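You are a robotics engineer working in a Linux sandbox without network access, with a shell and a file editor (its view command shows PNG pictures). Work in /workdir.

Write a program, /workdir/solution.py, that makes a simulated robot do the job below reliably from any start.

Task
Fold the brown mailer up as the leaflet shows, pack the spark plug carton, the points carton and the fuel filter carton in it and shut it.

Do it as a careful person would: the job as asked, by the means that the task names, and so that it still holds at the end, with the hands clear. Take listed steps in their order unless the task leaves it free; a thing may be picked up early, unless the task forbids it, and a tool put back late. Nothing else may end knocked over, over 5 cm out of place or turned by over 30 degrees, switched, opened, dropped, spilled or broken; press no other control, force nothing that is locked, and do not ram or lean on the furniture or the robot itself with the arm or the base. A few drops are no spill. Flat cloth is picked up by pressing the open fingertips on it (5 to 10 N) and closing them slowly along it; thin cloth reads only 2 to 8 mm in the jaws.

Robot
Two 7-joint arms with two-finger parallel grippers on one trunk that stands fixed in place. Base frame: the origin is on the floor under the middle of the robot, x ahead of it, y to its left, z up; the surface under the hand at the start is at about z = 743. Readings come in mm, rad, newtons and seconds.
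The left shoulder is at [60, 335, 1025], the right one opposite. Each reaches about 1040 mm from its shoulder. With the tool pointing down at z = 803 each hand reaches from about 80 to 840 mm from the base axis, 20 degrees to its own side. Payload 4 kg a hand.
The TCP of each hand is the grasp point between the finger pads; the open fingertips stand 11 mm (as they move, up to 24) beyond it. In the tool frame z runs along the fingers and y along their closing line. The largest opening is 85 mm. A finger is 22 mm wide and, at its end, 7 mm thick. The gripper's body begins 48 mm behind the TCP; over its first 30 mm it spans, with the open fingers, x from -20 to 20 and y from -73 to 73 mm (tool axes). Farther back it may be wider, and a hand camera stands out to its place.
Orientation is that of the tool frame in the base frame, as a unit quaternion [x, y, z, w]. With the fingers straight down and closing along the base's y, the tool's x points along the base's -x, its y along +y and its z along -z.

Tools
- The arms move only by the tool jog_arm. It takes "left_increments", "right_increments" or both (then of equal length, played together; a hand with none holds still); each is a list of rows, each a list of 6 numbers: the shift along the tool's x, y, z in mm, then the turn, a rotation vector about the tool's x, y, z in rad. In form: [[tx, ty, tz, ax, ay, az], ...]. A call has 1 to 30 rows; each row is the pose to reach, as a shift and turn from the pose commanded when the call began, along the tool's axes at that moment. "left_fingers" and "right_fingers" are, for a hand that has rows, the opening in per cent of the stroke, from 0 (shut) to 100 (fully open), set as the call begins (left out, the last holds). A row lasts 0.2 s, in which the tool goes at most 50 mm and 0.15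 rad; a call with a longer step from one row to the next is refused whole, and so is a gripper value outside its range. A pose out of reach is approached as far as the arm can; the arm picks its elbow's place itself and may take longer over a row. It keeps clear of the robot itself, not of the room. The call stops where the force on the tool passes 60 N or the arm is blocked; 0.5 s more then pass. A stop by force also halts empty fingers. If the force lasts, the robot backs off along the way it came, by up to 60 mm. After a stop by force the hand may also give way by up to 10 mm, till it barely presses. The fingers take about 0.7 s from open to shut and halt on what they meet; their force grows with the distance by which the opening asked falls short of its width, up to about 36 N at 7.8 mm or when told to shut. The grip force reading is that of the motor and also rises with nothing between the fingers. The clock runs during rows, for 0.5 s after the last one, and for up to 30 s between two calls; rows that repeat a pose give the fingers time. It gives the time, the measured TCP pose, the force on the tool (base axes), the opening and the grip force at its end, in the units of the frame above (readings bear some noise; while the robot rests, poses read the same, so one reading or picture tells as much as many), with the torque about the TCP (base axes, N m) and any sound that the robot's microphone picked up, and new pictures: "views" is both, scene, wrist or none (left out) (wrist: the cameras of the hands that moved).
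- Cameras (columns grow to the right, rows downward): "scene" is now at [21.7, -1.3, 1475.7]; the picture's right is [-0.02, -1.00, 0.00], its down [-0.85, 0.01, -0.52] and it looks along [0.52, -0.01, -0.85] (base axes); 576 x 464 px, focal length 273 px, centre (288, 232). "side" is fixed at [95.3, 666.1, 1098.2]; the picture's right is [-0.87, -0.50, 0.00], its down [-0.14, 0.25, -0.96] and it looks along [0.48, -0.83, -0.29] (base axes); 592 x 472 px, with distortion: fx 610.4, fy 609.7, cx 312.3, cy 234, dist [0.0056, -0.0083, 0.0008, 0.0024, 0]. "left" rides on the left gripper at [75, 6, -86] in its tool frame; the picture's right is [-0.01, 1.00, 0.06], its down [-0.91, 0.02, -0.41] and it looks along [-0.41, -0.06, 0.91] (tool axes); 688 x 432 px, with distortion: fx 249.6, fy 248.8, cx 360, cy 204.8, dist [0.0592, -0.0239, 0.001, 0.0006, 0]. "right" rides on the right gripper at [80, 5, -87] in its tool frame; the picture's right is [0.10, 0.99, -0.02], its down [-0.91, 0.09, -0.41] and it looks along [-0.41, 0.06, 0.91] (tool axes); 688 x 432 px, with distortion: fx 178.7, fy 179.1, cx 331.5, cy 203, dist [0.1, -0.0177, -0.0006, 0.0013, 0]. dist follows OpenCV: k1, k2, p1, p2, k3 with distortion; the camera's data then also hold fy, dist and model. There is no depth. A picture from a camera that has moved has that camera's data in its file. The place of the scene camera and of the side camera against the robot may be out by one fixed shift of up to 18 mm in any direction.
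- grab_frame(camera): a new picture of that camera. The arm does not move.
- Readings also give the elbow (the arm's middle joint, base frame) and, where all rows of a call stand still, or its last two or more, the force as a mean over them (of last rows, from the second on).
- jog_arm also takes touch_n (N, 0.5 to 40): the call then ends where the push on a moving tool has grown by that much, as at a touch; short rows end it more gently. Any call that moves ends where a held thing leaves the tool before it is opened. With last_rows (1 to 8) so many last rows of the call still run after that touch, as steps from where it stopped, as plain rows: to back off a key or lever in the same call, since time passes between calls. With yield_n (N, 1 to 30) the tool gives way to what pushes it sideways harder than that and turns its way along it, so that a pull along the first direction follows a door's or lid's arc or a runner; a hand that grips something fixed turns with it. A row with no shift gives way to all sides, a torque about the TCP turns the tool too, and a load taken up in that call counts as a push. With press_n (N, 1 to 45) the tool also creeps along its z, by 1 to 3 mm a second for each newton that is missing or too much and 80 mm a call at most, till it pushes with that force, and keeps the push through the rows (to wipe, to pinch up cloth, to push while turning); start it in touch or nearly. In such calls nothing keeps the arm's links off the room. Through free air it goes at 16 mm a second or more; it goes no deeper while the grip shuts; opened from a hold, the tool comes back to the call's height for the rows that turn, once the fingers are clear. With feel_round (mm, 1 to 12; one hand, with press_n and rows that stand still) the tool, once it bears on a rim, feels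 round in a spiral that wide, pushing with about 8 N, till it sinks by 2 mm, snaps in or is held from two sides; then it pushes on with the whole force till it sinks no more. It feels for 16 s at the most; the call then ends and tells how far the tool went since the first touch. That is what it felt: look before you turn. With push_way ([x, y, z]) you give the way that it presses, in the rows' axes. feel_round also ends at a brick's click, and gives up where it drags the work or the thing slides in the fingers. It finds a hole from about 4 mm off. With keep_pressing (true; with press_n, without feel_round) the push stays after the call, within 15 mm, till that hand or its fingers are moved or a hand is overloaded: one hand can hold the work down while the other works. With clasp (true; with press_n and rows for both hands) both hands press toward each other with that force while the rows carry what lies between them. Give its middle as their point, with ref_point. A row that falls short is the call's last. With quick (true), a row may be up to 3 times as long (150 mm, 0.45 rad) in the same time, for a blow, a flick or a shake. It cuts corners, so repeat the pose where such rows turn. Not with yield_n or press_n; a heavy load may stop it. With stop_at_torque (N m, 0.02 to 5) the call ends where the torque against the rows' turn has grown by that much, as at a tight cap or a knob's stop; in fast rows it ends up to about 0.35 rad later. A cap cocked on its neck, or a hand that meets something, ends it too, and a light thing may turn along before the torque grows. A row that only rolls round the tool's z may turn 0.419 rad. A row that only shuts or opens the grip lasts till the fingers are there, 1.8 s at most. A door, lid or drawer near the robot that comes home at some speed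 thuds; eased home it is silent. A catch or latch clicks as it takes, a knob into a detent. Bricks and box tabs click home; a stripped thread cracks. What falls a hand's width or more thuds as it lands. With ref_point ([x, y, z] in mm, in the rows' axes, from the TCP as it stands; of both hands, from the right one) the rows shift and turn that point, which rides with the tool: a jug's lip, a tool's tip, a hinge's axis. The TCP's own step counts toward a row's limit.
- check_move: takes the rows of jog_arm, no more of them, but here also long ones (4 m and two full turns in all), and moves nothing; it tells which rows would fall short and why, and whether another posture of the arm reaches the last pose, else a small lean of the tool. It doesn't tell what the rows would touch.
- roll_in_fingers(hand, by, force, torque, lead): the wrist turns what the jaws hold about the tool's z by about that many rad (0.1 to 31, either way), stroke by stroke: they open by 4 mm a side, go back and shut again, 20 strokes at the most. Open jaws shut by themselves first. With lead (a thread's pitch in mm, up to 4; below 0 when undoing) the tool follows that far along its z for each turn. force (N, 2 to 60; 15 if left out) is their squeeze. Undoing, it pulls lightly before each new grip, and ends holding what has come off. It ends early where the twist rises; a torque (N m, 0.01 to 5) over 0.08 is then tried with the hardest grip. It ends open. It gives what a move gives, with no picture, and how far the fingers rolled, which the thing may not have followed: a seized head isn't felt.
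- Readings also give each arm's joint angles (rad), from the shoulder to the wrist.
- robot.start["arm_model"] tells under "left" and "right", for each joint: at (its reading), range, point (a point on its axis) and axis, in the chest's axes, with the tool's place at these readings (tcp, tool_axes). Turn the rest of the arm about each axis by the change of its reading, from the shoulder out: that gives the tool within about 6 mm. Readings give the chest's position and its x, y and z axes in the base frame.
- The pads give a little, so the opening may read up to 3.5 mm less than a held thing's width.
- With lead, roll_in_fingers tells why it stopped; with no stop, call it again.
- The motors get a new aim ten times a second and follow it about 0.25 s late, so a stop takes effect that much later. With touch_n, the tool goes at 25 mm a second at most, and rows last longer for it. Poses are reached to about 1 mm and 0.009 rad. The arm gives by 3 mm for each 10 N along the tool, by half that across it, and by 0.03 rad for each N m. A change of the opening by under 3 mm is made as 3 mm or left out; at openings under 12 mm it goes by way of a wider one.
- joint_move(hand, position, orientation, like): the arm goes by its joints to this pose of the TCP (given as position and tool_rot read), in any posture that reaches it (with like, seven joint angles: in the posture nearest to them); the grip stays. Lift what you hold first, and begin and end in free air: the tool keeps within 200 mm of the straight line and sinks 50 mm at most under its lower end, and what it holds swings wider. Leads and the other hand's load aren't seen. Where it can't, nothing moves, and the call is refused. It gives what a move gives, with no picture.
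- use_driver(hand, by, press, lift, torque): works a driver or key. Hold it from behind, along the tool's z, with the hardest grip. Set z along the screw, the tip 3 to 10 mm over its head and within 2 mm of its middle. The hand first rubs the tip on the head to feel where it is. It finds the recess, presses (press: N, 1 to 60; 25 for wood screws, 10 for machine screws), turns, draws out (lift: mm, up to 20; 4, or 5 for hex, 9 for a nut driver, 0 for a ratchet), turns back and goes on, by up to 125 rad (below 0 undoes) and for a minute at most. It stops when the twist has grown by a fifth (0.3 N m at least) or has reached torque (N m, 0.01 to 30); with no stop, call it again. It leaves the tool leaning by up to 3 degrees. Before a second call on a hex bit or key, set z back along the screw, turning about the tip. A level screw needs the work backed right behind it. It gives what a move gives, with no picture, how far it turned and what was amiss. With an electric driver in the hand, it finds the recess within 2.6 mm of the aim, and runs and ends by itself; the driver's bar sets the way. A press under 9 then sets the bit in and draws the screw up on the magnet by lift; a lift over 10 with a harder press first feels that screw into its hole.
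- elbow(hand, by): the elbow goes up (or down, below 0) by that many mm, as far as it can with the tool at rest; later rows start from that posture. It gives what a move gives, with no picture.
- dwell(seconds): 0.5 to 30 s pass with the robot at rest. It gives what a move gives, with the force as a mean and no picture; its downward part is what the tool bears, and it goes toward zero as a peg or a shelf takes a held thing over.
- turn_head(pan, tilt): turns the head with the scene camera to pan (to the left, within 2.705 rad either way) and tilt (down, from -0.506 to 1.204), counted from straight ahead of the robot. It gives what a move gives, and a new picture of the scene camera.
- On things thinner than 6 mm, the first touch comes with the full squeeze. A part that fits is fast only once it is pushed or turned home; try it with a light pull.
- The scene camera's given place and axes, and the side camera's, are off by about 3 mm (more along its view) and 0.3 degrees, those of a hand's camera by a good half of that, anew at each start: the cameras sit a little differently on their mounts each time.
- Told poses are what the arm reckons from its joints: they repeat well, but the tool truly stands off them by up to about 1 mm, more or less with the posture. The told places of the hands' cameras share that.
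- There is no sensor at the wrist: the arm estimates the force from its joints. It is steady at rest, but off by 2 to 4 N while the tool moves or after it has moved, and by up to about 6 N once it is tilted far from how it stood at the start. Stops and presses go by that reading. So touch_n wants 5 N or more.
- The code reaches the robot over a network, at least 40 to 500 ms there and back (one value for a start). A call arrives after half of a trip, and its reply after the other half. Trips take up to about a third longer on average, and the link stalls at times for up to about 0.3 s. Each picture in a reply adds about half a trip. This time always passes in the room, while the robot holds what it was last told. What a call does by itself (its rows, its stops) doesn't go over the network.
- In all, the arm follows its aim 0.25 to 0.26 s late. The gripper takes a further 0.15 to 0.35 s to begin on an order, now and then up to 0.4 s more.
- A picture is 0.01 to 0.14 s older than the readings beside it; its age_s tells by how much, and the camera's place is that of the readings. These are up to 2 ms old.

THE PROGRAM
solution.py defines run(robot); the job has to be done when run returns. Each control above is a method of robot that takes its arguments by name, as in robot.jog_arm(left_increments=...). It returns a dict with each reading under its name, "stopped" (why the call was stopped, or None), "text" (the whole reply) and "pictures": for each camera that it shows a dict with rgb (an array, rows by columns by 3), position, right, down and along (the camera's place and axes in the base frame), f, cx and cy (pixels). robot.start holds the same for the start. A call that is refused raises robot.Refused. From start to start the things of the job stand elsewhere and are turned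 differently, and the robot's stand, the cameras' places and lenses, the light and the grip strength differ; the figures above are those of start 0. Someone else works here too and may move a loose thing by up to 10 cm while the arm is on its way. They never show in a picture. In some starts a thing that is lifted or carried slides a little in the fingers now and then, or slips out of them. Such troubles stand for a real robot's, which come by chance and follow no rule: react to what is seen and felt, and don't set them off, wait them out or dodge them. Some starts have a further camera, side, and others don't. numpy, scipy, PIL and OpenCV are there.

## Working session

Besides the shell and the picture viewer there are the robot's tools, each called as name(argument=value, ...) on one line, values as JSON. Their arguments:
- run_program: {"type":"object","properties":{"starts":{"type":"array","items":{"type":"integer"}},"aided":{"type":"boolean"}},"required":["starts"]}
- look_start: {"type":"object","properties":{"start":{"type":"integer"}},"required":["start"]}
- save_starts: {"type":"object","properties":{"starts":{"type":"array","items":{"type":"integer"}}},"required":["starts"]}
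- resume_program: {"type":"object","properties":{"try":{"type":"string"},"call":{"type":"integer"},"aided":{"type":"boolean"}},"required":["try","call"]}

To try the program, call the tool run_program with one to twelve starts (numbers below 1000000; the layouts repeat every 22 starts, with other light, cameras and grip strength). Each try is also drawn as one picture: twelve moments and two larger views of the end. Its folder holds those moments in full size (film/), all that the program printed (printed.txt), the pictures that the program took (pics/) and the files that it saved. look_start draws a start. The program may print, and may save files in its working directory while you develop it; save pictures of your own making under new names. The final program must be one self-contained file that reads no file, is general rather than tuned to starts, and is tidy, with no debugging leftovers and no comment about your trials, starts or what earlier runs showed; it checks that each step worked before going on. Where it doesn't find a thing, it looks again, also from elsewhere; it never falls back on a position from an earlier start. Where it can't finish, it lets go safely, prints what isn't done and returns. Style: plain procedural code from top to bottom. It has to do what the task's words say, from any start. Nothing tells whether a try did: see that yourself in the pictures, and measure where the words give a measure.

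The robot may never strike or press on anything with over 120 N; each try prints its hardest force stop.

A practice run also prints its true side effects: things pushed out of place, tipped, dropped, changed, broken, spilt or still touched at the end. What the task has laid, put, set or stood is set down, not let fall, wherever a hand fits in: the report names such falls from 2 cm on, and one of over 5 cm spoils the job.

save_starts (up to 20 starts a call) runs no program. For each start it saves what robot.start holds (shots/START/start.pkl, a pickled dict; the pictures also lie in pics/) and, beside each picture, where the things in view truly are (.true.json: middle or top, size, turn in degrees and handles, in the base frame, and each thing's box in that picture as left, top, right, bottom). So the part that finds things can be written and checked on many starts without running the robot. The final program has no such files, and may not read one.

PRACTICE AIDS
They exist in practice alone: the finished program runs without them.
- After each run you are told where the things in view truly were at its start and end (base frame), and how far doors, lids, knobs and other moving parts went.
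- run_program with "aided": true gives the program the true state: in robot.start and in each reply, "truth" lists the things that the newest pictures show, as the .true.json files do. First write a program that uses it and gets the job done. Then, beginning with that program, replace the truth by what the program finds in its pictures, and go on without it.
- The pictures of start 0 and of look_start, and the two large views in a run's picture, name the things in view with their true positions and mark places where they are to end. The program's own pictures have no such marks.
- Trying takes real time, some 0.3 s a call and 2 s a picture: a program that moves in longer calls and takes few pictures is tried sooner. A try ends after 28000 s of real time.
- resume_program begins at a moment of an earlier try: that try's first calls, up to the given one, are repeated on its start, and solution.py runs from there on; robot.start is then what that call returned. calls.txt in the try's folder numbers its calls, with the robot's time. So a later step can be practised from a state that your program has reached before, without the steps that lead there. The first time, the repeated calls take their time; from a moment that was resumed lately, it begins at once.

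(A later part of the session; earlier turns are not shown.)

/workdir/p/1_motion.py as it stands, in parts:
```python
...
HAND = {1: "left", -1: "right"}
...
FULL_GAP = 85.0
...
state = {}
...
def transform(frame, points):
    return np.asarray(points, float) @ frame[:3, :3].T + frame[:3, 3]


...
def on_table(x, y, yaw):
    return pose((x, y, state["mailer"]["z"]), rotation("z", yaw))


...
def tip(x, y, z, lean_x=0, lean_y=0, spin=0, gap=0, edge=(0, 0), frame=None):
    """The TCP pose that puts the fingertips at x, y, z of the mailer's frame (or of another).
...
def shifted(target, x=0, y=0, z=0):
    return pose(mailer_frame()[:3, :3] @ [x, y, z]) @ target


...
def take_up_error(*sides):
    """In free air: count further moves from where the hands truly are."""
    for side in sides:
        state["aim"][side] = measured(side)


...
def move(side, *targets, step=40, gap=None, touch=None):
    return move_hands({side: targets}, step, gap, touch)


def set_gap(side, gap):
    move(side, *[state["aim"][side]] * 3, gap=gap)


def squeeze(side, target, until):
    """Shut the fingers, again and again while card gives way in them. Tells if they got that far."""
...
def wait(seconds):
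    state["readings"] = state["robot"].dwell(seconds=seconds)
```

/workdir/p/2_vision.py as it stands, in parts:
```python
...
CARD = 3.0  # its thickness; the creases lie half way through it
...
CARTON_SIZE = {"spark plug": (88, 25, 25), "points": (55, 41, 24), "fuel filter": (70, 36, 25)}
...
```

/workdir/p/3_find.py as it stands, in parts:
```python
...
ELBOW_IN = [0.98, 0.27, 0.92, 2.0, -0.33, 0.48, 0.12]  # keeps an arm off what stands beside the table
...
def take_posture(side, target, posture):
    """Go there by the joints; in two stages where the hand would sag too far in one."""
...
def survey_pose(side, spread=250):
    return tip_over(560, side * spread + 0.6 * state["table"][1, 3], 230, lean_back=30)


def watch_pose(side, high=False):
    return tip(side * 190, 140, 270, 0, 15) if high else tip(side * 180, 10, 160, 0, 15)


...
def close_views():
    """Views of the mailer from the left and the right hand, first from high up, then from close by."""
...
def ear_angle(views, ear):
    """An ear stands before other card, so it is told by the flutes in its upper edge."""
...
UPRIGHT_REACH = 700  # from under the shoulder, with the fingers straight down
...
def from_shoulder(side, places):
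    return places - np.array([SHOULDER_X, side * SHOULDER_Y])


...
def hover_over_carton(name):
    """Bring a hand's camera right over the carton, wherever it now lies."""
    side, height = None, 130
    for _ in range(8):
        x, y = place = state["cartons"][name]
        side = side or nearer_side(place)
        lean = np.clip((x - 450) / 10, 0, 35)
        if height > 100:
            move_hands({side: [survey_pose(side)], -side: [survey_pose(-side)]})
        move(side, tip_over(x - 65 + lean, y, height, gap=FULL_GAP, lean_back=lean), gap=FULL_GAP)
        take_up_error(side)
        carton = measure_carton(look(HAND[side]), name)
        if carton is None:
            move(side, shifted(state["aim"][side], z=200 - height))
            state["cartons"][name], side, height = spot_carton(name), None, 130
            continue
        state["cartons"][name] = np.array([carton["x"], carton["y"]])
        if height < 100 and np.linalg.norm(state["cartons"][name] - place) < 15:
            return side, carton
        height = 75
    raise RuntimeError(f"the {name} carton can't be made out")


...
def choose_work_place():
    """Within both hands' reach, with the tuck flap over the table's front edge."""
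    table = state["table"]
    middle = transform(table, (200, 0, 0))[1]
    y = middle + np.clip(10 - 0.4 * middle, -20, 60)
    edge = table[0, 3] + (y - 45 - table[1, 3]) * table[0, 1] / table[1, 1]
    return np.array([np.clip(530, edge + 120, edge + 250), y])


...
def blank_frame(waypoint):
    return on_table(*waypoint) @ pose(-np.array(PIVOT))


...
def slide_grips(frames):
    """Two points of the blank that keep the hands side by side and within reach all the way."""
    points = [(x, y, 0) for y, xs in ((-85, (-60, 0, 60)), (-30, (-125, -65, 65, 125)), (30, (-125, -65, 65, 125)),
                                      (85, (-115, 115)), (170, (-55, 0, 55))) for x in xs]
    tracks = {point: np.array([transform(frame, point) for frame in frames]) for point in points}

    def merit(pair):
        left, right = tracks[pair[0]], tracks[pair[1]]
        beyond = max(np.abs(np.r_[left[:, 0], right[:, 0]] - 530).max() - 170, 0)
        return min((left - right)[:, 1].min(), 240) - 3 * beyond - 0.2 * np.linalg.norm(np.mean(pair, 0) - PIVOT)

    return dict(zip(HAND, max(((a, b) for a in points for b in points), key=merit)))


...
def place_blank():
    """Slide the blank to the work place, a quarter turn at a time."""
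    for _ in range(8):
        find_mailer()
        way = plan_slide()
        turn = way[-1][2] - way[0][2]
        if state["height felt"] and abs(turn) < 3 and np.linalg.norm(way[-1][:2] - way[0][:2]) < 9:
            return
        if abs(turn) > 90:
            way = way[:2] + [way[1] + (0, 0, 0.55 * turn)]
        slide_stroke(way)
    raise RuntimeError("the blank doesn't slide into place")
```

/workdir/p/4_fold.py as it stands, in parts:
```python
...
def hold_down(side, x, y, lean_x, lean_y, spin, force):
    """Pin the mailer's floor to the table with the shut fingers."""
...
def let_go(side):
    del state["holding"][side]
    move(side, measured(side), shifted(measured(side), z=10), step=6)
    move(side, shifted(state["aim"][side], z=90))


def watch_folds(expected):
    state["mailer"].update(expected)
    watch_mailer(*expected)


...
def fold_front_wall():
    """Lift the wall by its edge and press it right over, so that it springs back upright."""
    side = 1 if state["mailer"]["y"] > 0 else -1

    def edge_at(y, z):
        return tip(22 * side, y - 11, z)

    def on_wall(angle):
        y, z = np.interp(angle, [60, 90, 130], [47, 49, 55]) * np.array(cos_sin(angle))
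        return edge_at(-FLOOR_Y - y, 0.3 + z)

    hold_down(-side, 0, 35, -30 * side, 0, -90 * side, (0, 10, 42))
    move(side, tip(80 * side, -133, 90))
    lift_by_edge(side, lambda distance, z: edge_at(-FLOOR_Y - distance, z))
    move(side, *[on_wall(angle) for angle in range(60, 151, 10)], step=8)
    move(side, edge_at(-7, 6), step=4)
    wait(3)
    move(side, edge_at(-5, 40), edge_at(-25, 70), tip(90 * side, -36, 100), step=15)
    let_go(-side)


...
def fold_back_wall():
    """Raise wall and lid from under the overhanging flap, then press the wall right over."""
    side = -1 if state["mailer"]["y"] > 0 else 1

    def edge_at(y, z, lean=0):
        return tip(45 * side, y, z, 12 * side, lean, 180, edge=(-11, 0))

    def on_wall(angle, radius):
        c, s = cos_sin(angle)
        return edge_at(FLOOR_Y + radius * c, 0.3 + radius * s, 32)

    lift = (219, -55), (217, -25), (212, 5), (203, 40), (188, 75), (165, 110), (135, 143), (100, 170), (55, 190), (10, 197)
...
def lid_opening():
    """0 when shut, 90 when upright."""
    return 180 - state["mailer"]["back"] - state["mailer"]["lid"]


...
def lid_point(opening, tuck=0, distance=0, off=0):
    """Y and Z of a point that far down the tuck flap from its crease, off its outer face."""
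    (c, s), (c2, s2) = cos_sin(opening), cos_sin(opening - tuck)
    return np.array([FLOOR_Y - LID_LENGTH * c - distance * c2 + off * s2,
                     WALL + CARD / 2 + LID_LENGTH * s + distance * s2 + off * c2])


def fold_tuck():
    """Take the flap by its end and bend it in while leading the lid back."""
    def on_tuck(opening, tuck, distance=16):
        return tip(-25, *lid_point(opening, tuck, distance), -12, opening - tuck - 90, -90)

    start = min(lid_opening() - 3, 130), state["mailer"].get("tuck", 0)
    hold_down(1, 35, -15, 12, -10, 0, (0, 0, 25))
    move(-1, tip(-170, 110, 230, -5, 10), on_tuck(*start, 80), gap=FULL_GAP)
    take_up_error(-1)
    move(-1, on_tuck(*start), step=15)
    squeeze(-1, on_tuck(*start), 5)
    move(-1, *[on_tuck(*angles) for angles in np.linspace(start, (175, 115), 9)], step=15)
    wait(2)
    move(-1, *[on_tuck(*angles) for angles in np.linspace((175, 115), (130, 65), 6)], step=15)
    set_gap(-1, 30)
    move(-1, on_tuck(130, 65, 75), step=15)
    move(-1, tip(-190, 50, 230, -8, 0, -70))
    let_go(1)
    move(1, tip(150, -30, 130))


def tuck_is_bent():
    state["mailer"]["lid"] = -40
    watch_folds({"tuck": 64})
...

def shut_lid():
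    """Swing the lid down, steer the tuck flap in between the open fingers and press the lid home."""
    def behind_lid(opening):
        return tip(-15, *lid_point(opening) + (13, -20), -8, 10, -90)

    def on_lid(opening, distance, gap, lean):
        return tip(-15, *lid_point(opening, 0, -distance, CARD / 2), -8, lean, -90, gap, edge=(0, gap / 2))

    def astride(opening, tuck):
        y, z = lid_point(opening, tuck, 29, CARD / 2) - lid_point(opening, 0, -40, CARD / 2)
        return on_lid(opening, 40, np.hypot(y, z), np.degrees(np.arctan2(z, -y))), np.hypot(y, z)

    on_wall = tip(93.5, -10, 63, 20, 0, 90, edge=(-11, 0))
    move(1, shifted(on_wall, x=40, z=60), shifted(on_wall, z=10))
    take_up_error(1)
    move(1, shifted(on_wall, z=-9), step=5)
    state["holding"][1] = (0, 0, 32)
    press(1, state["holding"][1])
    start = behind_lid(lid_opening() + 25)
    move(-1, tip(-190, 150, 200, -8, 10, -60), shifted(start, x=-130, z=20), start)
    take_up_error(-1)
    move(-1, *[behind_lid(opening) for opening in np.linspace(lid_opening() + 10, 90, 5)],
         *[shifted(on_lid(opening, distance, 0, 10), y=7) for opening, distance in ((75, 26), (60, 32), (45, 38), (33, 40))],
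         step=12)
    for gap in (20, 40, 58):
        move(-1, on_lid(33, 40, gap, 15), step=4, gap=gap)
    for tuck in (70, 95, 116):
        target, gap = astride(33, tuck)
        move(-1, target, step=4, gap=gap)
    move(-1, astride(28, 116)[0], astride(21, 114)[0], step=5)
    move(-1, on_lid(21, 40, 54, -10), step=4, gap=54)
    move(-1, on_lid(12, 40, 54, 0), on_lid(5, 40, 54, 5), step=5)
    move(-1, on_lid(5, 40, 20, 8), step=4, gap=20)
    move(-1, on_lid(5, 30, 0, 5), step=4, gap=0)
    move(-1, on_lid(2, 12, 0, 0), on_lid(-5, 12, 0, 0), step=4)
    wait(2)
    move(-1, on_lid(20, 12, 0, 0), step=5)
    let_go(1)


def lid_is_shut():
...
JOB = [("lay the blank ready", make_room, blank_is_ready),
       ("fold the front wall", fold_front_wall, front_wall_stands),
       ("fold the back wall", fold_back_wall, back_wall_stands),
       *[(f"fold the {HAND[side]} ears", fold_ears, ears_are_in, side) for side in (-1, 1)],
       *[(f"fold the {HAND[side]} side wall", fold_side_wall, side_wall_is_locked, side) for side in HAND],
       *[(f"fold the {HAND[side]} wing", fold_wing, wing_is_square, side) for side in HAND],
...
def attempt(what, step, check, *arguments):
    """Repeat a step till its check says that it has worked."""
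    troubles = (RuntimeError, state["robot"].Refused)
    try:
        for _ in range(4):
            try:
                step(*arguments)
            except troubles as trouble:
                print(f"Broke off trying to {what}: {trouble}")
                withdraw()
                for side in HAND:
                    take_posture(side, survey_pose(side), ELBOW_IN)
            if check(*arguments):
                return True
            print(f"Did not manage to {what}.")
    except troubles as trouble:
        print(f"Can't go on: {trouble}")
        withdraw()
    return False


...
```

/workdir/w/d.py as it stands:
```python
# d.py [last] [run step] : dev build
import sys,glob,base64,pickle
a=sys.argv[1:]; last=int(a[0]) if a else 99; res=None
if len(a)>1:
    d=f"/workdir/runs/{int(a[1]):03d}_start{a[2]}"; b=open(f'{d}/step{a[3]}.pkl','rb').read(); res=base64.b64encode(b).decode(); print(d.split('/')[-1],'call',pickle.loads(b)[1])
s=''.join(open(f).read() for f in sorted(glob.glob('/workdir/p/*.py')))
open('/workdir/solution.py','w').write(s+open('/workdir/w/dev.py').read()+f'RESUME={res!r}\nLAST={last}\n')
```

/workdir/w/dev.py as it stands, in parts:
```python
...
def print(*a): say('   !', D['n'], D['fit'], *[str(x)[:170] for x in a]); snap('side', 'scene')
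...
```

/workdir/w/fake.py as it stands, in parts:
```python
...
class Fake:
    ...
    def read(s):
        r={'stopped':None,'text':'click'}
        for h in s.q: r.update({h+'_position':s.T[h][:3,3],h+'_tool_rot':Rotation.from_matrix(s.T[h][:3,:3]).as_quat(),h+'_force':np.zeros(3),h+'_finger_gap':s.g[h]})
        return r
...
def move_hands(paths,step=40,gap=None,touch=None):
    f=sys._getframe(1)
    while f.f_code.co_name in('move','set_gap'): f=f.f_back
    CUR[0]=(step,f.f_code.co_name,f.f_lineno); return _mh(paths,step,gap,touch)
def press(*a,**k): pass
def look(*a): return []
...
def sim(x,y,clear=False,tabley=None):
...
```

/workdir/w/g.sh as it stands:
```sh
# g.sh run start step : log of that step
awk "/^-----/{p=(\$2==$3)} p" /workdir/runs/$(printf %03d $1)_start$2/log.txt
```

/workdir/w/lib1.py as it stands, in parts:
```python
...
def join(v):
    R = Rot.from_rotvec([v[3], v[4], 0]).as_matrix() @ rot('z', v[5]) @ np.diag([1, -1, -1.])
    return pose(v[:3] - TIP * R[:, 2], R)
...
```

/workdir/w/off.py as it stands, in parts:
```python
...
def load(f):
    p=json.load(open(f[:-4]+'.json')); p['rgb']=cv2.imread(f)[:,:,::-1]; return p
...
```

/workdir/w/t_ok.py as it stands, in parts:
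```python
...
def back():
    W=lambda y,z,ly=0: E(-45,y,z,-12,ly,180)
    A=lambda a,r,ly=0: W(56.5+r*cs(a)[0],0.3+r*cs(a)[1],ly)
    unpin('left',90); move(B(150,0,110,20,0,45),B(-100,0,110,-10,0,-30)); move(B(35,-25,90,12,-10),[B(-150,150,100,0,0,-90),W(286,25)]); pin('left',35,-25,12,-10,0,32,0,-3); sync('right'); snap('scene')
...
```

```bash
cd /workdir && cat w/fake.py; python - <<'E'
import pickle,glob
for s in range(22):
    d=pickle.load(open(f'/workdir/shots/{s}/start.pkl','rb'))
    print(s,[round(x,1) for x in d['left_joint angles']],[round(x,1) for x in d['right_joint angles']])
E
```

```text
# offline arm + clearance check of the folding moves
import sys; sys.path.insert(0,'w')
import ik, geo
exec(''.join(open(f'p/{f}.py').read() for f in ('1_motion','2_vision','3_find','4_fold')))
from scipy.optimize import least_squares
def err(h,q,T):
    A=ik.fk(h,q)[0]; return np.r_[(T[:3,3]-A[:3,3])/1000,Rotation.from_matrix(T[:3,:3]@A[:3,:3].T).as_rotvec()]
def solve(side,T,ey,q0):
    h=HAND[side]; return least_squares(lambda q:np.r_[err(h,q,T)*100,(ik.fk(h,q)[1][3][1]-ey)/100],q0).x
def follow(h,q,T):
    for i in range(3):
        A,P,X=ik.fk(h,q); J=np.r_[np.cross(X,A[:3,3]-P).T/1000,X.T]; q=q+np.linalg.pinv(J)@err(h,q,T)
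    return q
class Fake:
    def __init__(s,q): s.q=q; s.T={h:ik.fk(h,q[h])[0] for h in q}; s.g={'left':0,'right':0}; s.rec=[]
    def read(s):
        r={'stopped':None,'text':'click'}
        for h in s.q: r.update({h+'_position':s.T[h][:3,3],h+'_tool_rot':Rotation.from_matrix(s.T[h][:3,:3]).as_quat(),h+'_force':np.zeros(3),h+'_finger_gap':s.g[h]})
        return r
    def joint_move(s,hand,position,orientation,like):
        s.T[hand]=pose(position,Rotation.from_quat(orientation).as_matrix()); q=np.array(like); A=ik.fk(hand,q)[0]
        for T in poses_between(1,A,s.T[hand],10): q=follow(hand,q,T)
        s.q[hand]=q; return s.read()
    def dwell(s,**k): return s.read()
    def jog_arm(s,**k):
        for h in s.q:
            if h+'_fingers' in k: s.g[h]=k[h+'_fingers']*.85
            T0=s.T[h]
            for d in k.get(h+'_increments',[]):
                s.T[h]=T0@pose(d[:3],Rotation.from_rotvec(d[3:]).as_matrix()); s.q[h]=follow(h,s.q[h],s.T[h])
                s.rec.append((h,s.q[h].copy(),s.T[h],s.g[h],dict(state['mailer']),CUR[0])); s.both.append(dict(s.q))
        return s.read()
CUR=[0]
_mh=move_hands
def move_hands(paths,step=40,gap=None,touch=None):
    f=sys._getframe(1)
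    while f.f_code.co_name in('move','set_gap'): f=f.f_back
    CUR[0]=(step,f.f_code.co_name,f.f_lineno); return _mh(paths,step,gap,touch)
def press(*a,**k): pass
def look(*a): return []
def fit_mailer(*a): return True
def sim(x,y,clear=False,tabley=None):
    state.update({'mailer':{'x':x,'y':y,'z':740.,'yaw':90.},'table':pose((0,y if tabley is None else tabley,0)),'aim':{},'holding':{}})
    q={h:np.array(ELBOW_IN) for h in HAND.values()}
    print(x,y)
    R=state['robot']=Fake(q); state['readings']=R.read(); take_up_error(*HAND); low=[]
    for s in HAND: take_posture(s,survey_pose(s),ELBOW_IN)
    for what,step,*a in [('watch',watch_mailer)]+JOB[1:10]+JOB[-1:]:
        R.rec=[]; R.both=[]; step(*a); o=f'{what:26s}'
        for h in q:
            Q=np.array([r[1] for r in R.rec if r[0]==h]); E=np.array([ik.fk(h,v)[1][3] for v in Q])
            rg=np.array(ik.M[h]['range']); m=np.minimum(Q-rg[:,0],rg[:,1]-Q).min(0)
            o+=f" | el {E[:,1].min():.0f}..{E[:,1].max():.0f} j7 {Q[:,6].min():.1f}..{Q[:,6].max():.1f} "+' '.join(f'J{i+1}:{v:.2f}' for i,v in enumerate(m) if v<0.25)
        D=[]
        for b in R.both[::3]:
            A={}
            for h in b:
                T,P,_=ik.fk(h,b[h]); A[h]=np.vstack([np.linspace(u,v,14) for u,v in ((P[1],P[3]),(P[3],P[5]),(P[5],T[:3,3]-100*T[:3,2]))])
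            d=lambda U,V: np.linalg.norm(U[:,None]-V,axis=2).min()
            D.append((d(A['left'],A['right']),d(np.vstack(list(A.values())),np.linspace((0,0,1025),(0,0,1500),20))))
        print(o,'arms/neck',np.min(D,0).astype(int))
        if clear:
            seen={}
            for h,_,T,g,m,c in R.rec:
                T=np.linalg.inv(mailer_frame())@T
                W=np.vstack(list(geo.hand(g).values()))@T[:3,:3].T+T[:3,3]; low.append(W[W[:,2]<33][::5,:2])
                if c[0]<40 or c[1]=='squeeze': continue
                A={(k if isinstance(k,str) else 'RL'[k[1]<0]+{'front ear':'fe','back ear':'be'}.get(k[0],k[0])):v for k,v in m.items()}
                for t in geo.clear(T,g,geo.panels(**A),8).split():
                    n,p,d=t.split(':'); seen.setdefault((c[1:],h[0]),{}); D=seen[(c[1:],h[0])]; D[n]=min(D.get(n,(99,'')),(int(d),p))
            for k,v in seen.items(): print('      ',k,v)
    if clear: np.save('w/low.npy',np.vstack(low))
if __name__=='__main__':
    exec(sys.argv[1])
0 [-0.1, 0.6, -0.7, 1.4, 0.4, 1.4, 2.5] [-0.7, 0.4, -1.1, 1.6, 0.3, 1.4, 2.7]
1 [0.3, 0.4, -0.4, 1.3, 0.1, 1.5, 2.5] [0.8, 0.6, 1.4, 1.7, -0.6, 1.4, -2.4]
2 [0.4, 0.5, -0.4, 1.4, 0.2, 1.2, 2.4] [-0.8, 0.6, -1.4, 1.5, 0.6, 1.5, 2.6]
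3 [-0.1, 0.5, -0.8, 1.4, 0.4, 1.4, 2.5] [-0.7, 0.5, -1.2, 1.5, 0.4, 1.5, 2.6]
4 [-0.3, 0.5, -0.8, 1.6, 0.4, 1.3, 2.6] [-0.4, 0.8, -1.0, 1.3, 0.6, 1.4, 2.6]
5 [-0.2, 0.4, -0.5, 1.6, 0.2, 1.2, 2.8] [-0.1, 0.6, -0.7, 1.4, 0.4, 1.3, 2.5]
6 [-0.7, 0.6, -1.4, 1.6, 0.6, 1.5, 2.5] [-0.4, 0.5, -1.1, 1.4, 0.5, 1.5, 2.5]
7 [0.8, 0.4, -0.1, 1.3, 0.0, 1.5, 2.3] [0.6, 0.4, 1.2, 1.5, -0.4, 1.5, -2.5]
8 [0.5, 0.4, -0.4, 1.5, 0.2, 1.3, 2.2] [-0.1, 0.5, 0.6, 1.4, -0.3, 1.2, -2.4]
9 [0.8, 0.4, -0.0, 1.5, 0.0, 1.3, 2.3] [0.5, 0.4, 1.1, 1.6, -0.3, 1.4, -2.5]
10 [0.2, 0.6, -0.5, 1.2, 0.3, 1.4, 2.5] [0.6, 0.6, 1.2, 1.5, -0.5, 1.4, -2.6]
11 [0.5, 0.5, 0.7, 1.5, -0.3, 1.3, -2.8] [-0.0, 0.6, -0.7, 1.4, 0.4, 1.3, 2.5]
12 [-0.1, 0.5, -0.8, 1.3, 0.4, 1.4, 2.5] [0.6, 0.5, 1.1, 1.5, -0.5, 1.5, -2.6]
13 [-0.1, 0.5, -0.8, 1.3, 0.4, 1.4, 2.5] [-0.6, 0.6, -1.4, 1.5, 0.6, 1.5, 2.4]
14 [-0.2, 0.5, -0.9, 1.4, 0.4, 1.4, 2.5] [-0.6, 0.6, -1.4, 1.5, 0.6, 1.5, 2.4]
15 [-0.2, 0.3, -0.5, 1.5, 0.2, 1.4, 2.8] [-0.3, 0.4, -0.7, 1.5, 0.3, 1.3, 2.7]
16 [-0.0, 0.6, -0.7, 1.4, 0.4, 1.3, 2.5] [-0.6, 0.6, -1.0, 1.6, 0.6, 1.3, 2.6]
17 [-0.0, 0.3, -0.6, 1.4, 0.2, 1.4, 2.5] [-0.7, 0.4, -1.1, 1.5, 0.4, 1.4, 2.6]
18 [-0.3, 0.6, -1.0, 1.4, 0.5, 1.4, 2.4] [-0.1, 0.5, -0.7, 1.4, 0.3, 1.4, 2.5]
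19 [-0.1, 0.6, -0.8, 1.4, 0.4, 1.3, 2.5] [-0.3, 0.4, -0.9, 1.4, 0.3, 1.4, 2.6]
20 [-0.2, 0.5, -0.9, 1.4, 0.4, 1.4, 2.5] [-0.6, 0.7, -1.1, 1.4, 0.6, 1.4, 2.6]
21 [-0.3, 0.5, -0.8, 1.5, 0.3, 1.3, 2.6] [-0.3, 0.5, -0.8, 1.6, 0.4, 1.2, 2.6]
```

```bash
cd /workdir && python - <<'E'
import sys; sys.path.insert(0,'/workdir/w'); from ed import *
sub('/workdir/w/fake.py',"for what,step,*a in [('watch',watch_mailer)]+JOB[1:10]+JOB[-1:]:\n        R.rec=[]; R.both=[]; step(*a);","for what,step,check,*a in JOB[1:10]+JOB[-1:]:\n        R.both=[]; close_views(); R.rec=[]; R.both=[]\n        if fresh:\n            for s in HAND: take_posture(s,watch_pose(s),ELBOW_IN)\n        step(*a); check(*a);")
sub('/workdir/w/fake.py',"def sim(x,y,clear=False,tabley=None):","def ear_angle(*a): return 90\ndef sim(x,y,clear=False,tabley=None,fresh=True):")
sub('/workdir/w/fake.py',"'aim':{},'holding':{}}","'aim':{},'holding':{},'clicks':0}")
sub('/workdir/w/fake.py',"j7 {Q[:,6].min():.1f}..{Q[:,6].max():.1f} ","j1 {Q[:,0].min():.1f}..{Q[:,0].max():.1f} j2>{Q[:,1].min():.2f} ")
E
python w/fake.py "sim(530,26); sim(530,-20); sim(515,60)"; python - <<'E'
import pickle,numpy as np
T=pickle.load(open('/workdir/w/tables.pkl','rb')); print(type(T), list(T.items())[0] if isinstance(T,dict) else T[0])
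E
```

```text
530 26
fold the front wall        | el 71..393 j1 0.6..1.6 j2>-0.16  | el -343..-90 j1 0.8..1.7 j2>-0.05  arms/neck [102 220]
fold the back wall         | el 130..394 j1 0.6..1.6 j2>-0.16  | el -342..-93 j1 0.1..1.7 j2>-0.04 J4:0.18 arms/neck [185 214]
fold the right ears        | el 136..395 j1 0.6..1.6 j2>-0.17  | el -342..-50 j1 0.2..1.7 j2>-0.04  arms/neck [171 212]
fold the left ears         | el 82..395 j1 0.1..1.6 j2>-0.17  | el -343..-109 j1 0.7..1.7 j2>-0.05  arms/neck [171 210]
fold the left side wall    | el 61..389 j1 -0.0..1.5 j2>-0.15  | el -343..-105 j1 0.7..1.7 j2>-0.05  arms/neck [175 209]
fold the right side wall   | el 132..395 j1 0.6..1.6 j2>-0.17  | el -342..-41 j1 0.1..1.7 j2>-0.04  arms/neck [177 212]
fold the left wing         | el 84..396 j1 -0.2..1.6 j2>-0.17  | el -342..-105 j1 0.7..1.7 j2>-0.05  arms/neck [205 145]
fold the right wing        | el 129..392 j1 0.6..1.6 j2>-0.16  | el -349..-59 j1 -0.1..1.8 j2>-0.06  arms/neck [189 116]
fold the tuck flap         | el 129..392 j1 0.6..1.6 j2>-0.16  | el -333..-147 j1 0.5..2.2 j2>0.00  arms/neck [172 154]
shut the lid               | el 138..391 j1 0.6..1.6 j2>-0.16  | el -340..-36 j1 0.6..1.6 j2>-0.04 J4:0.25 J6:0.24 arms/neck [179  93]
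530 -20
fold the front wall        | el 93..350 j1 0.8..1.7 j2>-0.07  | el -389..-69 j1 0.6..1.6 j2>-0.15  arms/neck [102 211]
fold the back wall         | el 97..349 j1 0.1..1.7 j2>-0.06 J4:0.16 | el -389..-127 j1 0.6..1.6 j2>-0.15  arms/neck [185 223]
fold the right ears        | el 112..350 j1 0.7..1.7 j2>-0.07  | el -390..-78 j1 0.1..1.6 j2>-0.16  arms/neck [171 213]
fold the left ears         | el 54..349 j1 0.2..1.7 j2>-0.06  | el -391..-133 j1 0.6..1.6 j2>-0.16  arms/neck [171 215]
fold the left side wall    | el 44..349 j1 0.0..1.7 j2>-0.06  | el -391..-129 j1 0.6..1.6 j2>-0.16  arms/neck [177 216]
fold the right side wall   | el 108..351 j1 0.7..1.7 j2>-0.07  | el -385..-58 j1 -0.0..1.6 j2>-0.14  arms/neck [176 212]
fold the left wing         | el 62..355 j1 -0.1..1.8 j2>-0.08  | el -388..-126 j1 0.6..1.6 j2>-0.15  arms/neck [191 119]
fold the right wing        | el 108..349 j1 0.7..1.7 j2>-0.06  | el -393..-81 j1 -0.2..1.7 j2>-0.16  arms/neck [205 141]
fold the tuck flap         | el 108..349 j1 0.7..1.7 j2>-0.06  | el -377..-202 j1 -0.5..1.7 j2>-0.05 J4:0.17 J7:-0.63 arms/neck [179 203]
shut the lid               | el 115..349 j1 0.7..1.7 j2>-0.06  | el -379..-56 j1 0.6..1.5 j2>-0.13 J4:0.18 arms/neck [178 123]
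515 60
fold the front wall        | el 85..431 j1 0.6..1.5 j2>-0.25  | el -322..-72 j1 0.9..1.9 j2>-0.00  arms/neck [102 201]
fold the back wall         | el 143..431 j1 0.6..1.5 j2>-0.25  | el -345..-79 j1 -0.0..1.8 j2>-0.00 J4:0.23 arms/neck [185 190]
fold the right ears        | el 153..432 j1 0.6..1.5 j2>-0.26  | el -322..-31 j1 0.2..1.8 j2>0.00  arms/neck [171 198]
fold the left ears         | el 106..434 j1 0.0..1.5 j2>-0.26  | el -322..-90 j1 0.8..1.9 j2>-0.00  arms/neck [171 194]
fold the left side wall    | el 74..425 j1 -0.1..1.4 j2>-0.24  | el -322..-86 j1 0.8..1.9 j2>-0.00  arms/neck [169 193]
fold the right side wall   | el 148..432 j1 0.6..1.5 j2>-0.26  | el -322..-29 j1 0.1..1.8 j2>-0.00  arms/neck [177 196]
fold the left wing         | el 106..425 j1 -0.2..1.4 j2>-0.24 J4:0.18 | el -322..-88 j1 0.7..1.8 j2>-0.00  arms/neck [205 160]
fold the right wing        | el 143..430 j1 0.6..1.5 j2>-0.25  | el -332..-47 j1 0.0..2.0 j2>-0.01  arms/neck [174  92]
fold the tuck flap         | el 143..430 j1 0.6..1.5 j2>-0.25  | el -324..-92 j1 0.8..2.3 j2>0.01  arms/neck [167 113]
shut the lid               | el 154..429 j1 0.6..1.5 j2>-0.25  | el -322..-21 j1 0.7..1.8 j2>0.00 J6:0.25 arms/neck [179  68]
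<class 'dict'> (0, (array([316.60925841, -21.33683143]), -2.2120437622070312, 703.26953125, 1139.4764404296875))
```

```bash
cd /workdir && (sh w/g.sh 62 3 3;  sh w/g.sh 62 3 4) | cut -c1-130 | grep -E ' l\('; grep -h -E '^[0-9]+@' runs/062_start[01267]/sum.txt | grep EL | awk '{o=$1; for(i=2;i<=NF;i++) if($i ~ /EL/) o=o" "$i; printf "%s; ", o}'
```

```text
162 hold_down:872 l(30,-1,21) F(-1,-1,0)  
163 hold_down:874 l(30,-1,8) F(0,3,17)  
164 press:203 l(31,-2,7) F(3,4,34)  
165 press:203 l(30,-1,7) F(1,0,33)  
168 sweep_ear:998 l(30,-2,7) F(2,0,33) r(-64,34,9) F(4,2,2)  
172 sweep_ear:998 l(30,-2,8) F(1,-1,33) r(-63,-33,10) F(1,2,2)  
174 let_go:881 l(30,-2,17) F(-1,-1,-1)  
175 let_go:882 l(30,-2,108) F(-1,-2,-2)  
176 close_vie:549 l(189,140,270) F(-1,0,0) r(-189,140,271) F(2,0,-1)  
179 close_vie:549 l(182,10,161) F(-1,0,1) EL393 r(-180,11,161) F(0,0,0)  
187 sweep_ear:996 l(116,117,14) F(0,-1,0) EL587  
188 sweep_ear:997 l(64,33,8) F(0,-3,-1) J1=3.07  Rbe=162
189 sweep_ear:998 l(64,33,8) F(0,-3,-1) J1=3.07 r(-30,0,8) F(-1,1,36)  
190 sweep_ear:999 l(185,-1,45) F(-2,-1,-1) EL593  Rbe=91
191 sweep_ear:996 l(116,-119,15) F(-1,-2,0) EL515  
192 sweep_ear:997 l(63,-35,9) F(-1,1,0) J1=3.06  Rfe=163
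193 sweep_ear:998 l(63,-35,8) F(-1,1,0) J1=3.06 r(-30,0,8) F(-1,1,37)  
194 sweep_ear:999 l(184,0,44) F(-1,-1,-1) EL627  Rfe=92
197 close_vie:549 l(189,141,269) F(-1,0,0) EL458 r(-190,140,271) F(1,1,0)  
200 close_vie:549 l(180,10,160) F(0,0,-1) EL442 r(-180,10,160) F(1,1,0)  
0@0 rEL435; 7@316 lEL373; 8@345 rEL390; 2@130 lEL377 rEL393; 3@161 lEL384; 4@181 lEL374; 5@201 lEL379; 6@252 lEL383; 7@305 lEL403; 8@334 lEL386; 9@363 lEL383; 10@385 lEL384; 11@409 lEL377; 12@433 lEL380; 13@457 lEL380; 0@0 rEL514; 7@315 lEL381; 8@344 rEL398; 0@0 rEL422; 7@267 lEL396; 0@0 rEL397; 1@109 rEL376; 2@133 lEL391 rEL387; 3@165 rEL385; 4@186 rEL377; 5@206 rEL370; 8@349 rEL393; 10@400 rEL387; 
```

```bash
cd /workdir && python - <<'E'
import pickle,numpy as np,json,glob
exec(''.join(open(f'p/{f}.py').read() for f in ('1_motion','2_vision','3_find','4_fold')))
T=pickle.load(open('/workdir/w/tables.pkl','rb'))
state['mailer']={'z':740}
for s,(p,yaw,d,w) in T.items():
    state['table']=on_table(*p,yaw)
    J={}
    for f in glob.glob(f'shots/{s}/pics/*.true.json'):
        t=json.load(open(f)); t=t if isinstance(t,list) else t.get('things',t)
        for x in t: J[x['name']]=x
    m=J.get('brown mailer')
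    print(s,np.round(p),round(yaw),'work',np.round(choose_work_place()),'mailer',m and (m['centre'][:2],m['yaw']),[[int(v) for v in J[n+' carton']['centre'][:2]] for n in CARTON_SIZE if n+' carton' in J])
E
```

```text
0 [317. -21.] -2 work [530.  -7.] mailer ([449.0, 13.0], -101.0) [[552, -216], [614, -400], [613, 245]]
1 [359.  37.] -3 work [530.  26.] mailer ([513.0, -11.0], -116.0) [[590, 294], [427, -378], [542, -361]]
2 [319. -33.] -3 work [530. -15.] mailer ([489.0, -146.0], -98.0) [[721, 194], [717, -330], [616, -355]]
3 [373.  28.] 1 work [530.  29.] mailer ([504.0, -95.0], -61.0) [[685, -265], [758, 365], [452, -339]]
4 [311.  41.] 3 work [530.  41.] mailer ([565.0, 68.0], 99.0) [[593, -357], [671, 442], [680, -217]]
5 [273. -13.] 4 work [524.  11.] mailer ([497.0, 75.0], 42.0) [[424, -370], [539, 318], [625, -146]]
6 [436.  40.] -5 work [551.  24.] mailer ([727.0, 198.0], 101.0) [[554, 371], [769, -317], [655, -389]]
7 [329. -37.] -3 work [530. -19.] mailer ([473.0, -117.0], -104.0) [[616, -483], [512, -422], [560, 188]]
8 [386. -97.] -6 work [530. -61.] mailer ([538.0, -173.0], -74.0) [[742, 176], [685, -485], [451, -415]]
9 [ 308. -123.] -7 work [530. -85.] mailer ([501.0, -200.0], -97.0) [[648, -537], [642, -419], [496, 112]]
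10 [272. -31.] -3 work [521. -14.] mailer ([495.0, -49.0], 70.0) [[347, -426], [548, 372], [355, -267]]
11 [375.  50.] -4 work [530.  31.] mailer ([636.0, 143.0], 100.0) [[610, -351], [683, 461], [568, -197]]
12 [379. -28.] -5 work [530. -17.] mailer ([652.0, -52.0], 60.0) [[735, -290], [635, -404], [539, 237]]
13 [360.  17.] -1 work [530.  18.] mailer ([541.0, -2.0], -162.0) [[672, -354], [489, -354], [589, 348]]
14 [354. -53.] -2 work [530. -26.] mailer ([575.0, -9.0], -53.0) [[439, -237], [597, 291], [637, -341]]
15 [283. 110.] 4 work [530. 103.] mailer ([455.0, 42.0], -131.0) [[436, -268], [524, 440], [606, -278]]
16 [279. -12.] -4 work [526.  -5.] mailer ([431.0, -1.0], -74.0) [[431, -304], [582, 307], [534, -333]]
17 [372.  36.] 0 work [530.  32.] mailer ([545.0, -29.0], 130.0) [[729, -272], [500, -338], [656, 284]]
18 [323.  16.] 2 work [530.  24.] mailer ([440.0, 31.0], -104.0) [[674, -297], [400, 430], [669, -206]]
19 [435.  86.] 5 work [559.  85.] mailer ([625.0, 1.0], 88.0) [[628, 432], [882, -221], [601, -294]]
20 [298. -16.] 1 work [530.   3.] mailer ([448.0, 4.0], -97.0) [[670, -175], [623, 184], [570, -245]]
21 [327.  71.] 2 work [530.  59.] mailer ([534.0, 87.0], 159.0) [[533, 378], [704, -342], [463, -318]]
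```

```bash
cd /workdir && python - <<'E'
import sys; sys.path.insert(0,'/workdir/w'); from ed import *
fn('close_views','''
def rest_arms():
    for side in HAND:
        take_posture(side, survey_pose(side), ELBOW_IN)


def close_views():
    """Views of the mailer from the left and the right hand, first from high up, then from close by."""
    move_hands({side: [watch_pose(side), survey_pose(side)] for side in HAND}, gap=0)
    rest_arms()
    views = []
    for high in (True, False):
        move_hands({side: [watch_pose(side, high)] for side in HAND})
        take_up_error(*HAND)
        views += look("left", "right")
    return views
''')
sub('3','''    for side in HAND:
        take_posture(side, survey_pose(side), ELBOW_IN)
    for spread''','''    rest_arms()
    for spread''')
sub('4','''                for side in HAND:
                    take_posture(side, survey_pose(side), ELBOW_IN)
''','''                rest_arms()
''')
E
python w/fake.py "sim(530,-85,False,-123,False); sim(521,-14,False,-31,False); sim(530,103,False,110,False)"
```

```text
530 -85
fold the front wall        | el 50..261 j1 0.9..1.8 j2>0.15  | el -405..-80 j1 0.6..1.2 j2>-0.20  arms/neck [102 189]
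fold the back wall         | el 63..333 j1 0.0..1.8 j2>0.15  | el -405..-141 j1 0.6..1.2 j2>-0.20  arms/neck [165 165]
fold the right ears        | el 68..261 j1 0.8..1.8 j2>0.15  | el -405..-102 j1 0.0..1.2 j2>-0.20  arms/neck [171 187]
fold the left ears         | el 10..261 j1 0.3..1.8 j2>0.15  | el -405..-150 j1 0.6..1.2 j2>-0.20  arms/neck [171 187]
fold the left side wall    | el 14..267 j1 0.2..1.8 j2>0.15  | el -405..-145 j1 0.6..1.2 j2>-0.20  arms/neck [166 187]
fold the right side wall   | el 64..261 j1 0.8..1.8 j2>0.15  | el -405..-69 j1 -0.1..1.2 j2>-0.20  arms/neck [139 187]
fold the left wing         | el 21..297 j1 0.2..1.8 j2>0.15  | el -405..-140 j1 0.6..1.2 j2>-0.20  arms/neck [152  81]
fold the right wing        | el 71..261 j1 0.8..1.8 j2>0.15  | el -405..-89 j1 -0.1..1.3 j2>-0.20 J4:0.19 arms/neck [205 163]
fold the tuck flap         | el 71..261 j1 0.8..1.8 j2>0.15  | el -405..-199 j1 -0.5..1.3 j2>-0.20 J4:0.05 J7:-1.04 arms/neck [184 197]
shut the lid               | el 74..261 j1 0.9..1.8 j2>0.15  | el -441..-199 j1 0.8..3.3 j2>-1.10 J1:-0.28 J4:0.12 arms/neck [179 189]
521 -14
fold the front wall        | el 65..376 j1 0.9..1.8 j2>-0.13  | el -394..-47 j1 0.7..1.6 j2>-0.17  arms/neck [102 204]
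fold the back wall         | el 95..376 j1 0.1..1.8 j2>-0.13 J4:0.13 | el -394..-104 j1 0.7..1.6 j2>-0.17  arms/neck [185 213]
fold the right ears        | el 86..376 j1 0.8..1.8 j2>-0.13  | el -394..-53 j1 0.2..1.6 j2>-0.17  arms/neck [154 206]
fold the left ears         | el 32..376 j1 0.2..1.8 j2>-0.13  | el -394..-105 j1 0.7..1.6 j2>-0.17  arms/neck [160 206]
fold the left side wall    | el 25..376 j1 0.1..1.8 j2>-0.13  | el -394..-101 j1 0.7..1.6 j2>-0.17  arms/neck [142 206]
fold the right side wall   | el 81..376 j1 0.8..1.8 j2>-0.13  | el -394..-38 j1 0.1..1.6 j2>-0.17  arms/neck [132 206]
fold the left wing         | el 33..376 j1 0.1..1.8 j2>-0.13  | el -394..-102 j1 0.7..1.6 j2>-0.17  arms/neck [179  91]
fold the right wing        | el 86..376 j1 0.8..1.8 j2>-0.13  | el -394..-51 j1 0.0..1.6 j2>-0.17  arms/neck [187 110]
fold the tuck flap         | el 86..376 j1 0.8..1.8 j2>-0.13  | el -394..-163 j1 -0.3..1.9 j2>-0.17 J4:0.16 J7:-0.42 arms/neck [170 191]
shut the lid               | el 90..376 j1 0.8..1.8 j2>-0.13  | el -394..-37 j1 0.7..1.8 j2>-0.17 J4:0.16 arms/neck [138  90]
530 103
fold the front wall        | el 82..412 j1 0.6..1.2 j2>-0.22  | el -241..-45 j1 0.9..1.8 j2>0.20  arms/neck [102 181]
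fold the back wall         | el 144..412 j1 0.6..1.2 j2>-0.22  | el -310..-48 j1 0.1..1.8 j2>0.20  arms/neck [152 141]
fold the right ears        | el 154..412 j1 0.5..1.2 j2>-0.22  | el -241..-4 j1 0.3..1.8 j2>0.20  arms/neck [171 190]
fold the left ears         | el 107..412 j1 -0.0..1.2 j2>-0.22  | el -241..-63 j1 0.9..1.8 j2>0.20  arms/neck [171 190]
fold the left side wall    | el 71..412 j1 -0.1..1.2 j2>-0.22  | el -241..-59 j1 0.9..1.8 j2>0.20  arms/neck [135 190]
fold the right side wall   | el 149..412 j1 0.6..1.2 j2>-0.22  | el -260..-10 j1 0.3..1.8 j2>0.20  arms/neck [161 190]
fold the left wing         | el 89..412 j1 -0.0..1.3 j2>-0.22 J4:0.18 | el -241..-67 j1 0.8..1.8 j2>0.20  arms/neck [205 170]
fold the right wing        | el 142..412 j1 0.6..1.2 j2>-0.22  | el -286..-17 j1 0.2..1.8 j2>0.20  arms/neck [140  76]
fold the tuck flap         | el 142..412 j1 0.6..1.2 j2>-0.22  | el -241..-35 j1 0.9..2.2 j2>0.20 J6:0.21 arms/neck [144  57]
shut the lid               | el 154..412 j1 0.5..1.2 j2>-0.22  | el -241..6 j1 0.6..1.8 j2>0.20 J4:0.11 J6:0.11 arms/neck [134  38]
```

```bash
cd /workdir && grep -c rest_arms p/*.py && python - <<'E'
import sys; sys.path.insert(0,'/workdir/w'); from ed import *
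sub('3','''        beyond = max(np.abs(np.r_[left[:, 0], right[:, 0]] - 530).max() - 170, 0)
        return min((left - right)[:, 1].min(), 240) - 3 * beyond''','''        reach = np.linalg.norm([from_shoulder(1, left), from_shoulder(-1, right)], axis=2).max()
        beyond = max(reach + 15 - UPRIGHT_REACH, 360 - min(left[:, 0].min(), right[:, 0].min()), 0)
        return min((left - right)[:, 1].min(), 240) - 3 * beyond''')
sub('3','np.array([transform(frame, point) for frame in frames])','np.array([transform(frame, point)[:2] for frame in frames])')
sub('3','''        if abs(turn) > 90:
            way''','''        if np.linalg.norm(way[1][:2] - way[0][:2]) > 70:
            way = way[:2]
        elif abs(turn) > 90:
            way''')
sub('3','    for _ in range(8):\n        find_mailer()','    for _ in range(10):\n        find_mailer()')
sub('4','''def watch_folds(expected):''','''def farther_side():
    """That hand has more room between its shoulder and the mailer."""
    return -1 if state["work place"][1] > 0 else 1


def watch_folds(expected):''')
sub('4','    side = 1 if state["mailer"]["y"] > 0 else -1\n','    side = -farther_side()\n')
sub('4','    side = -1 if state["mailer"]["y"] > 0 else 1\n','    side = farther_side()\n')
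fn('fold_tuck','''
def fold_tuck():
    """Take the flap by its end and bend it in while leading the lid back."""
    side = farther_side()

    def on_tuck(opening, tuck, distance=16):
        return tip(25 * side, *lid_point(opening, tuck, distance), 12 * side, opening - tuck - 90, 90 * side)

    start = min(lid_opening() - 3, 130), state["mailer"].get("tuck", 0)
    hold_down(-side, -35 * side, -15, -12 * side, -10, 0, (0, 0, 25))
    move(side, tip(170 * side, 110, 230, 5 * side, 10), on_tuck(*start, 80), gap=FULL_GAP)
    take_up_error(side)
    move(side, on_tuck(*start), step=15)
    squeeze(side, on_tuck(*start), 5)
    move(side, *[on_tuck(*angles) for angles in np.linspace(start, (175, 115), 9)], step=15)
    wait(2)
    move(side, *[on_tuck(*angles) for angles in np.linspace((175, 115), (130, 65), 6)], step=15)
    set_gap(side, 30)
    move(side, on_tuck(130, 65, 75), step=15)
    move(side, tip(190 * side, 50, 230, 8 * side, 0, 70 * side))
    let_go(-side)
    move(-side, tip(-150 * side, -30, 130))
''')
fn('shut_lid','''
def shut_lid():
    """Swing the lid down, steer the tuck flap in between the open fingers and press the lid home."""
    side = farther_side()

    def behind_lid(opening):
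        return tip(15 * side, *lid_point(opening) + (13, -20), 8 * side, 10, 90 * side)

    def on_lid(opening, distance, gap, lean):
        y, z = lid_point(opening, 0, -distance, CARD / 2)
        return tip(15 * side, y, z, 8 * side, lean, 90 * side, gap, edge=(0, -side * gap / 2))

    def astride(opening, tuck):
        y, z = lid_point(opening, tuck, 29, CARD / 2) - lid_point(opening, 0, -40, CARD / 2)
        return on_lid(opening, 40, np.hypot(y, z), np.degrees(np.arctan2(z, -y))), np.hypot(y, z)

    on_wall = tip(-93.5 * side, -10, 63, -20 * side, 0, -90 * side, edge=(-11, 0))
    move(-side, shifted(on_wall, x=-40 * side, z=60), shifted(on_wall, z=10))
    take_up_error(-side)
    move(-side, shifted(on_wall, z=-9), step=5)
    state["holding"][-side] = (0, 0, 32)
    press(-side, state["holding"][-side])
    start = behind_lid(lid_opening() + 25)
    move(side, tip(190 * side, 150, 200, 8 * side, 10, 60 * side), shifted(start, x=130 * side, z=20), start)
    take_up_error(side)
    move(side, *[behind_lid(opening) for opening in np.linspace(lid_opening() + 10, 90, 5)],
         *[shifted(on_lid(opening, distance, 0, 10), y=7) for opening, distance in ((75, 26), (60, 32), (45, 38), (33, 40))],
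         step=12)
    for gap in (20, 40, 58):
        move(side, on_lid(33, 40, gap, 15), step=4, gap=gap)
    for tuck in (70, 95, 116):
        target, gap = astride(33, tuck)
        move(side, target, step=4, gap=gap)
    move(side, astride(28, 116)[0], astride(21, 114)[0], step=5)
    move(side, on_lid(21, 40, 54, -10), step=4, gap=54)
    move(side, on_lid(12, 40, 54, 0), on_lid(5, 40, 54, 5), step=5)
    move(side, on_lid(5, 40, 20, 8), step=4, gap=20)
    move(side, on_lid(5, 30, 0, 5), step=4, gap=0)
    move(side, on_lid(2, 12, 0, 0), on_lid(-5, 12, 0, 0), step=4)
    wait(2)
    move(side, on_lid(20, 12, 0, 0), step=5)
    let_go(-side)
''')
sub('3','np.clip(10 - 0.4 * middle, -20, 60)','np.clip(10 - 0.5 * middle, -40, 60)')
E
cat > w/slides.py <<'E'
import pickle,numpy as np,json,glob
exec(''.join(open(f'p/{f}.py').read() for f in ('1_motion','2_vision','3_find','4_fold')))
T=pickle.load(open('/workdir/w/tables.pkl','rb'))
def find_mailer(): pass
def slide_stroke(way):
    global o
    waypoints = [way[0]] + [w for a, b in zip(way, way[1:]) for w in np.linspace(a, b, int(abs(b[2] - a[2]) / 8) + 2)[1:]]
    F=[blank_frame(w) for w in waypoints]; g=slide_grips(F)
    L,R=[np.array([transform(f,g[s])[:2] for f in F]) for s in HAND]
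    r=np.linalg.norm([from_shoulder(1,L),from_shoulder(-1,R)],axis=2)
    o+=f' | t{way[-1][2]-way[0][2]:.0f} r{r.min():.0f}-{r.max():.0f} dy{(L-R)[:,1].min():.0f}'
    state['mailer'].update(x=F[-1][0,3],y=F[-1][1,3],yaw=way[-1][2]); state['height felt']=True
for s,(p,yaw,d,w) in T.items():
    J={}
    for f in glob.glob(f'shots/{s}/pics/*.true.json'):
        t=json.load(open(f)); t=t if isinstance(t,list) else t.get('things',t)
        for x in t: J[x['name']]=x
    m=J.get('brown mailer'); state['mailer']={'z':740,'x':m['centre'][0],'y':m['centre'][1],'yaw':m['yaw']}
    state['table']=on_table(*p,yaw); state['leaflet']=(475,-160,160); state['work place']=choose_work_place(); state['height felt']=False
    o=''; place_blank(); print(s,np.round(state['work place']),o)
E
python w/slides.py; python w/fake.py "sim(521,1,False,-18,False); sim(530,-85,False,-123,False)" | grep -E 'tuck|lid|^5'
```

```text
p/1_motion.py:0
p/2_vision.py:0
p/3_find.py:3
p/4_fold.py:1
0 [530.  -5.]  | t-93 r401-605 dy162 | t-76 r399-544 dy180
1 [530.  23.]  | t0 r477-589 dy240 | t-85 r394-576 dy198 | t-69 r392-592 dy192
2 [530. -11.]  | t0 r481-598 dy245 | t-95 r405-597 dy149 | t-77 r398-547 dy180
3 [530.  25.]  | t0 r462-545 dy266 | t83 r406-607 dy193 | t68 r431-581 dy197
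4 [530.  36.]  | t-9 r462-519 dy240
5 [524.  11.]  | t0 r377-544 dy266 | t48 r430-542 dy240
6 [551.  22.]  | t-11 r441-678 dy180
7 [530. -14.]  | t0 r475-581 dy246 | t-91 r401-583 dy173 | t-75 r396-548 dy180
8 [530. -58.]  | t0 r503-647 dy246 | t90 r395-645 dy181 | t74 r398-648 dy177
9 [530. -85.]  | t0 r469-639 dy245 | t-95 r372-676 dy158 | t-78 r356-581 dy180
10 [521. -10.]  | t20 r406-475 dy240
11 [530.  28.]  | t-10 r458-620 dy240
12 [530. -13.]  | t0 r485-626 dy265 | t30 r450-561 dy240
13 [530.  17.]  | t0 r436-560 dy243 | t-59 r436-578 dy226 | t-49 r426-548 dy240
14 [530. -20.]  | t0 r405-649 dy245 | t79 r405-595 dy201 | t64 r396-578 dy208
15 [530.  83.]  | t0 r386-566 dy254 | t-76 r367-566 dy201 | t-63 r371-606 dy213
16 [526.  -3.]  | t90 r394-583 dy181 | t74 r393-585 dy177
17 [530.  28.]  | t0 r420-575 dy252 | t-40 r450-548 dy240
18 [530.  22.]  | t-91 r385-599 dy173 | t-75 r385-534 dy180
19 [561.  65.]  | t2 r444-571 dy240
20 [530.   4.]  | t-95 r414-631 dy158 | t-78 r394-541 dy180
21 [530.  50.]  | t-69 r376-628 dy193
521 1Traceback (most recent call last):
  File "/workdir/w/fake.py", line 78, in <module>
    exec(sys.argv[1])
    ~~~~^^^^^^^^^^^^^
  File "<string>", line 1, in <module>
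  File "/workdir/w/fake.py", line 53, in sim
    step(*a); check(*a); o=f'{what:26s}'
    ~~~~^^^^
  File "<string>", line 927, in fold_front_wall
  File "<string>", line 896, in farther_side
KeyError: 'work place'
```

```bash
cd /workdir && sed -i "s/'clicks':0}/'clicks':0,'work place':np.array([x,y])}/" w/fake.py && python w/fake.py "sim(521,1,False,-18,False); sim(530,-85,False,-123,False)" | grep -E 'tuck|lid|^5'; python w/d.py
```

```text
521 1
fold the tuck flap         | el 89..390 j1 0.7..1.7 j2>-0.16  | el -383..-154 j1 0.1..2.3 j2>-0.14 J4:0.20 J7:0.11 arms/neck [166 175]
shut the lid               | el 94..390 j1 0.8..1.7 j2>-0.16  | el -383..-27 j1 0.7..1.8 j2>-0.14 J4:0.18 arms/neck [135  73]
530 -85
fold the tuck flap         | el 41..261 j1 0.9..2.2 j2>0.15 J6:0.22 | el -405..-140 j1 0.6..1.2 j2>-0.20  arms/neck [155  71]
shut the lid               | el 0..261 j1 0.6..1.8 j2>0.15 J6:0.15 | el -405..-150 j1 0.6..1.2 j2>-0.20  arms/neck [147  42]
```

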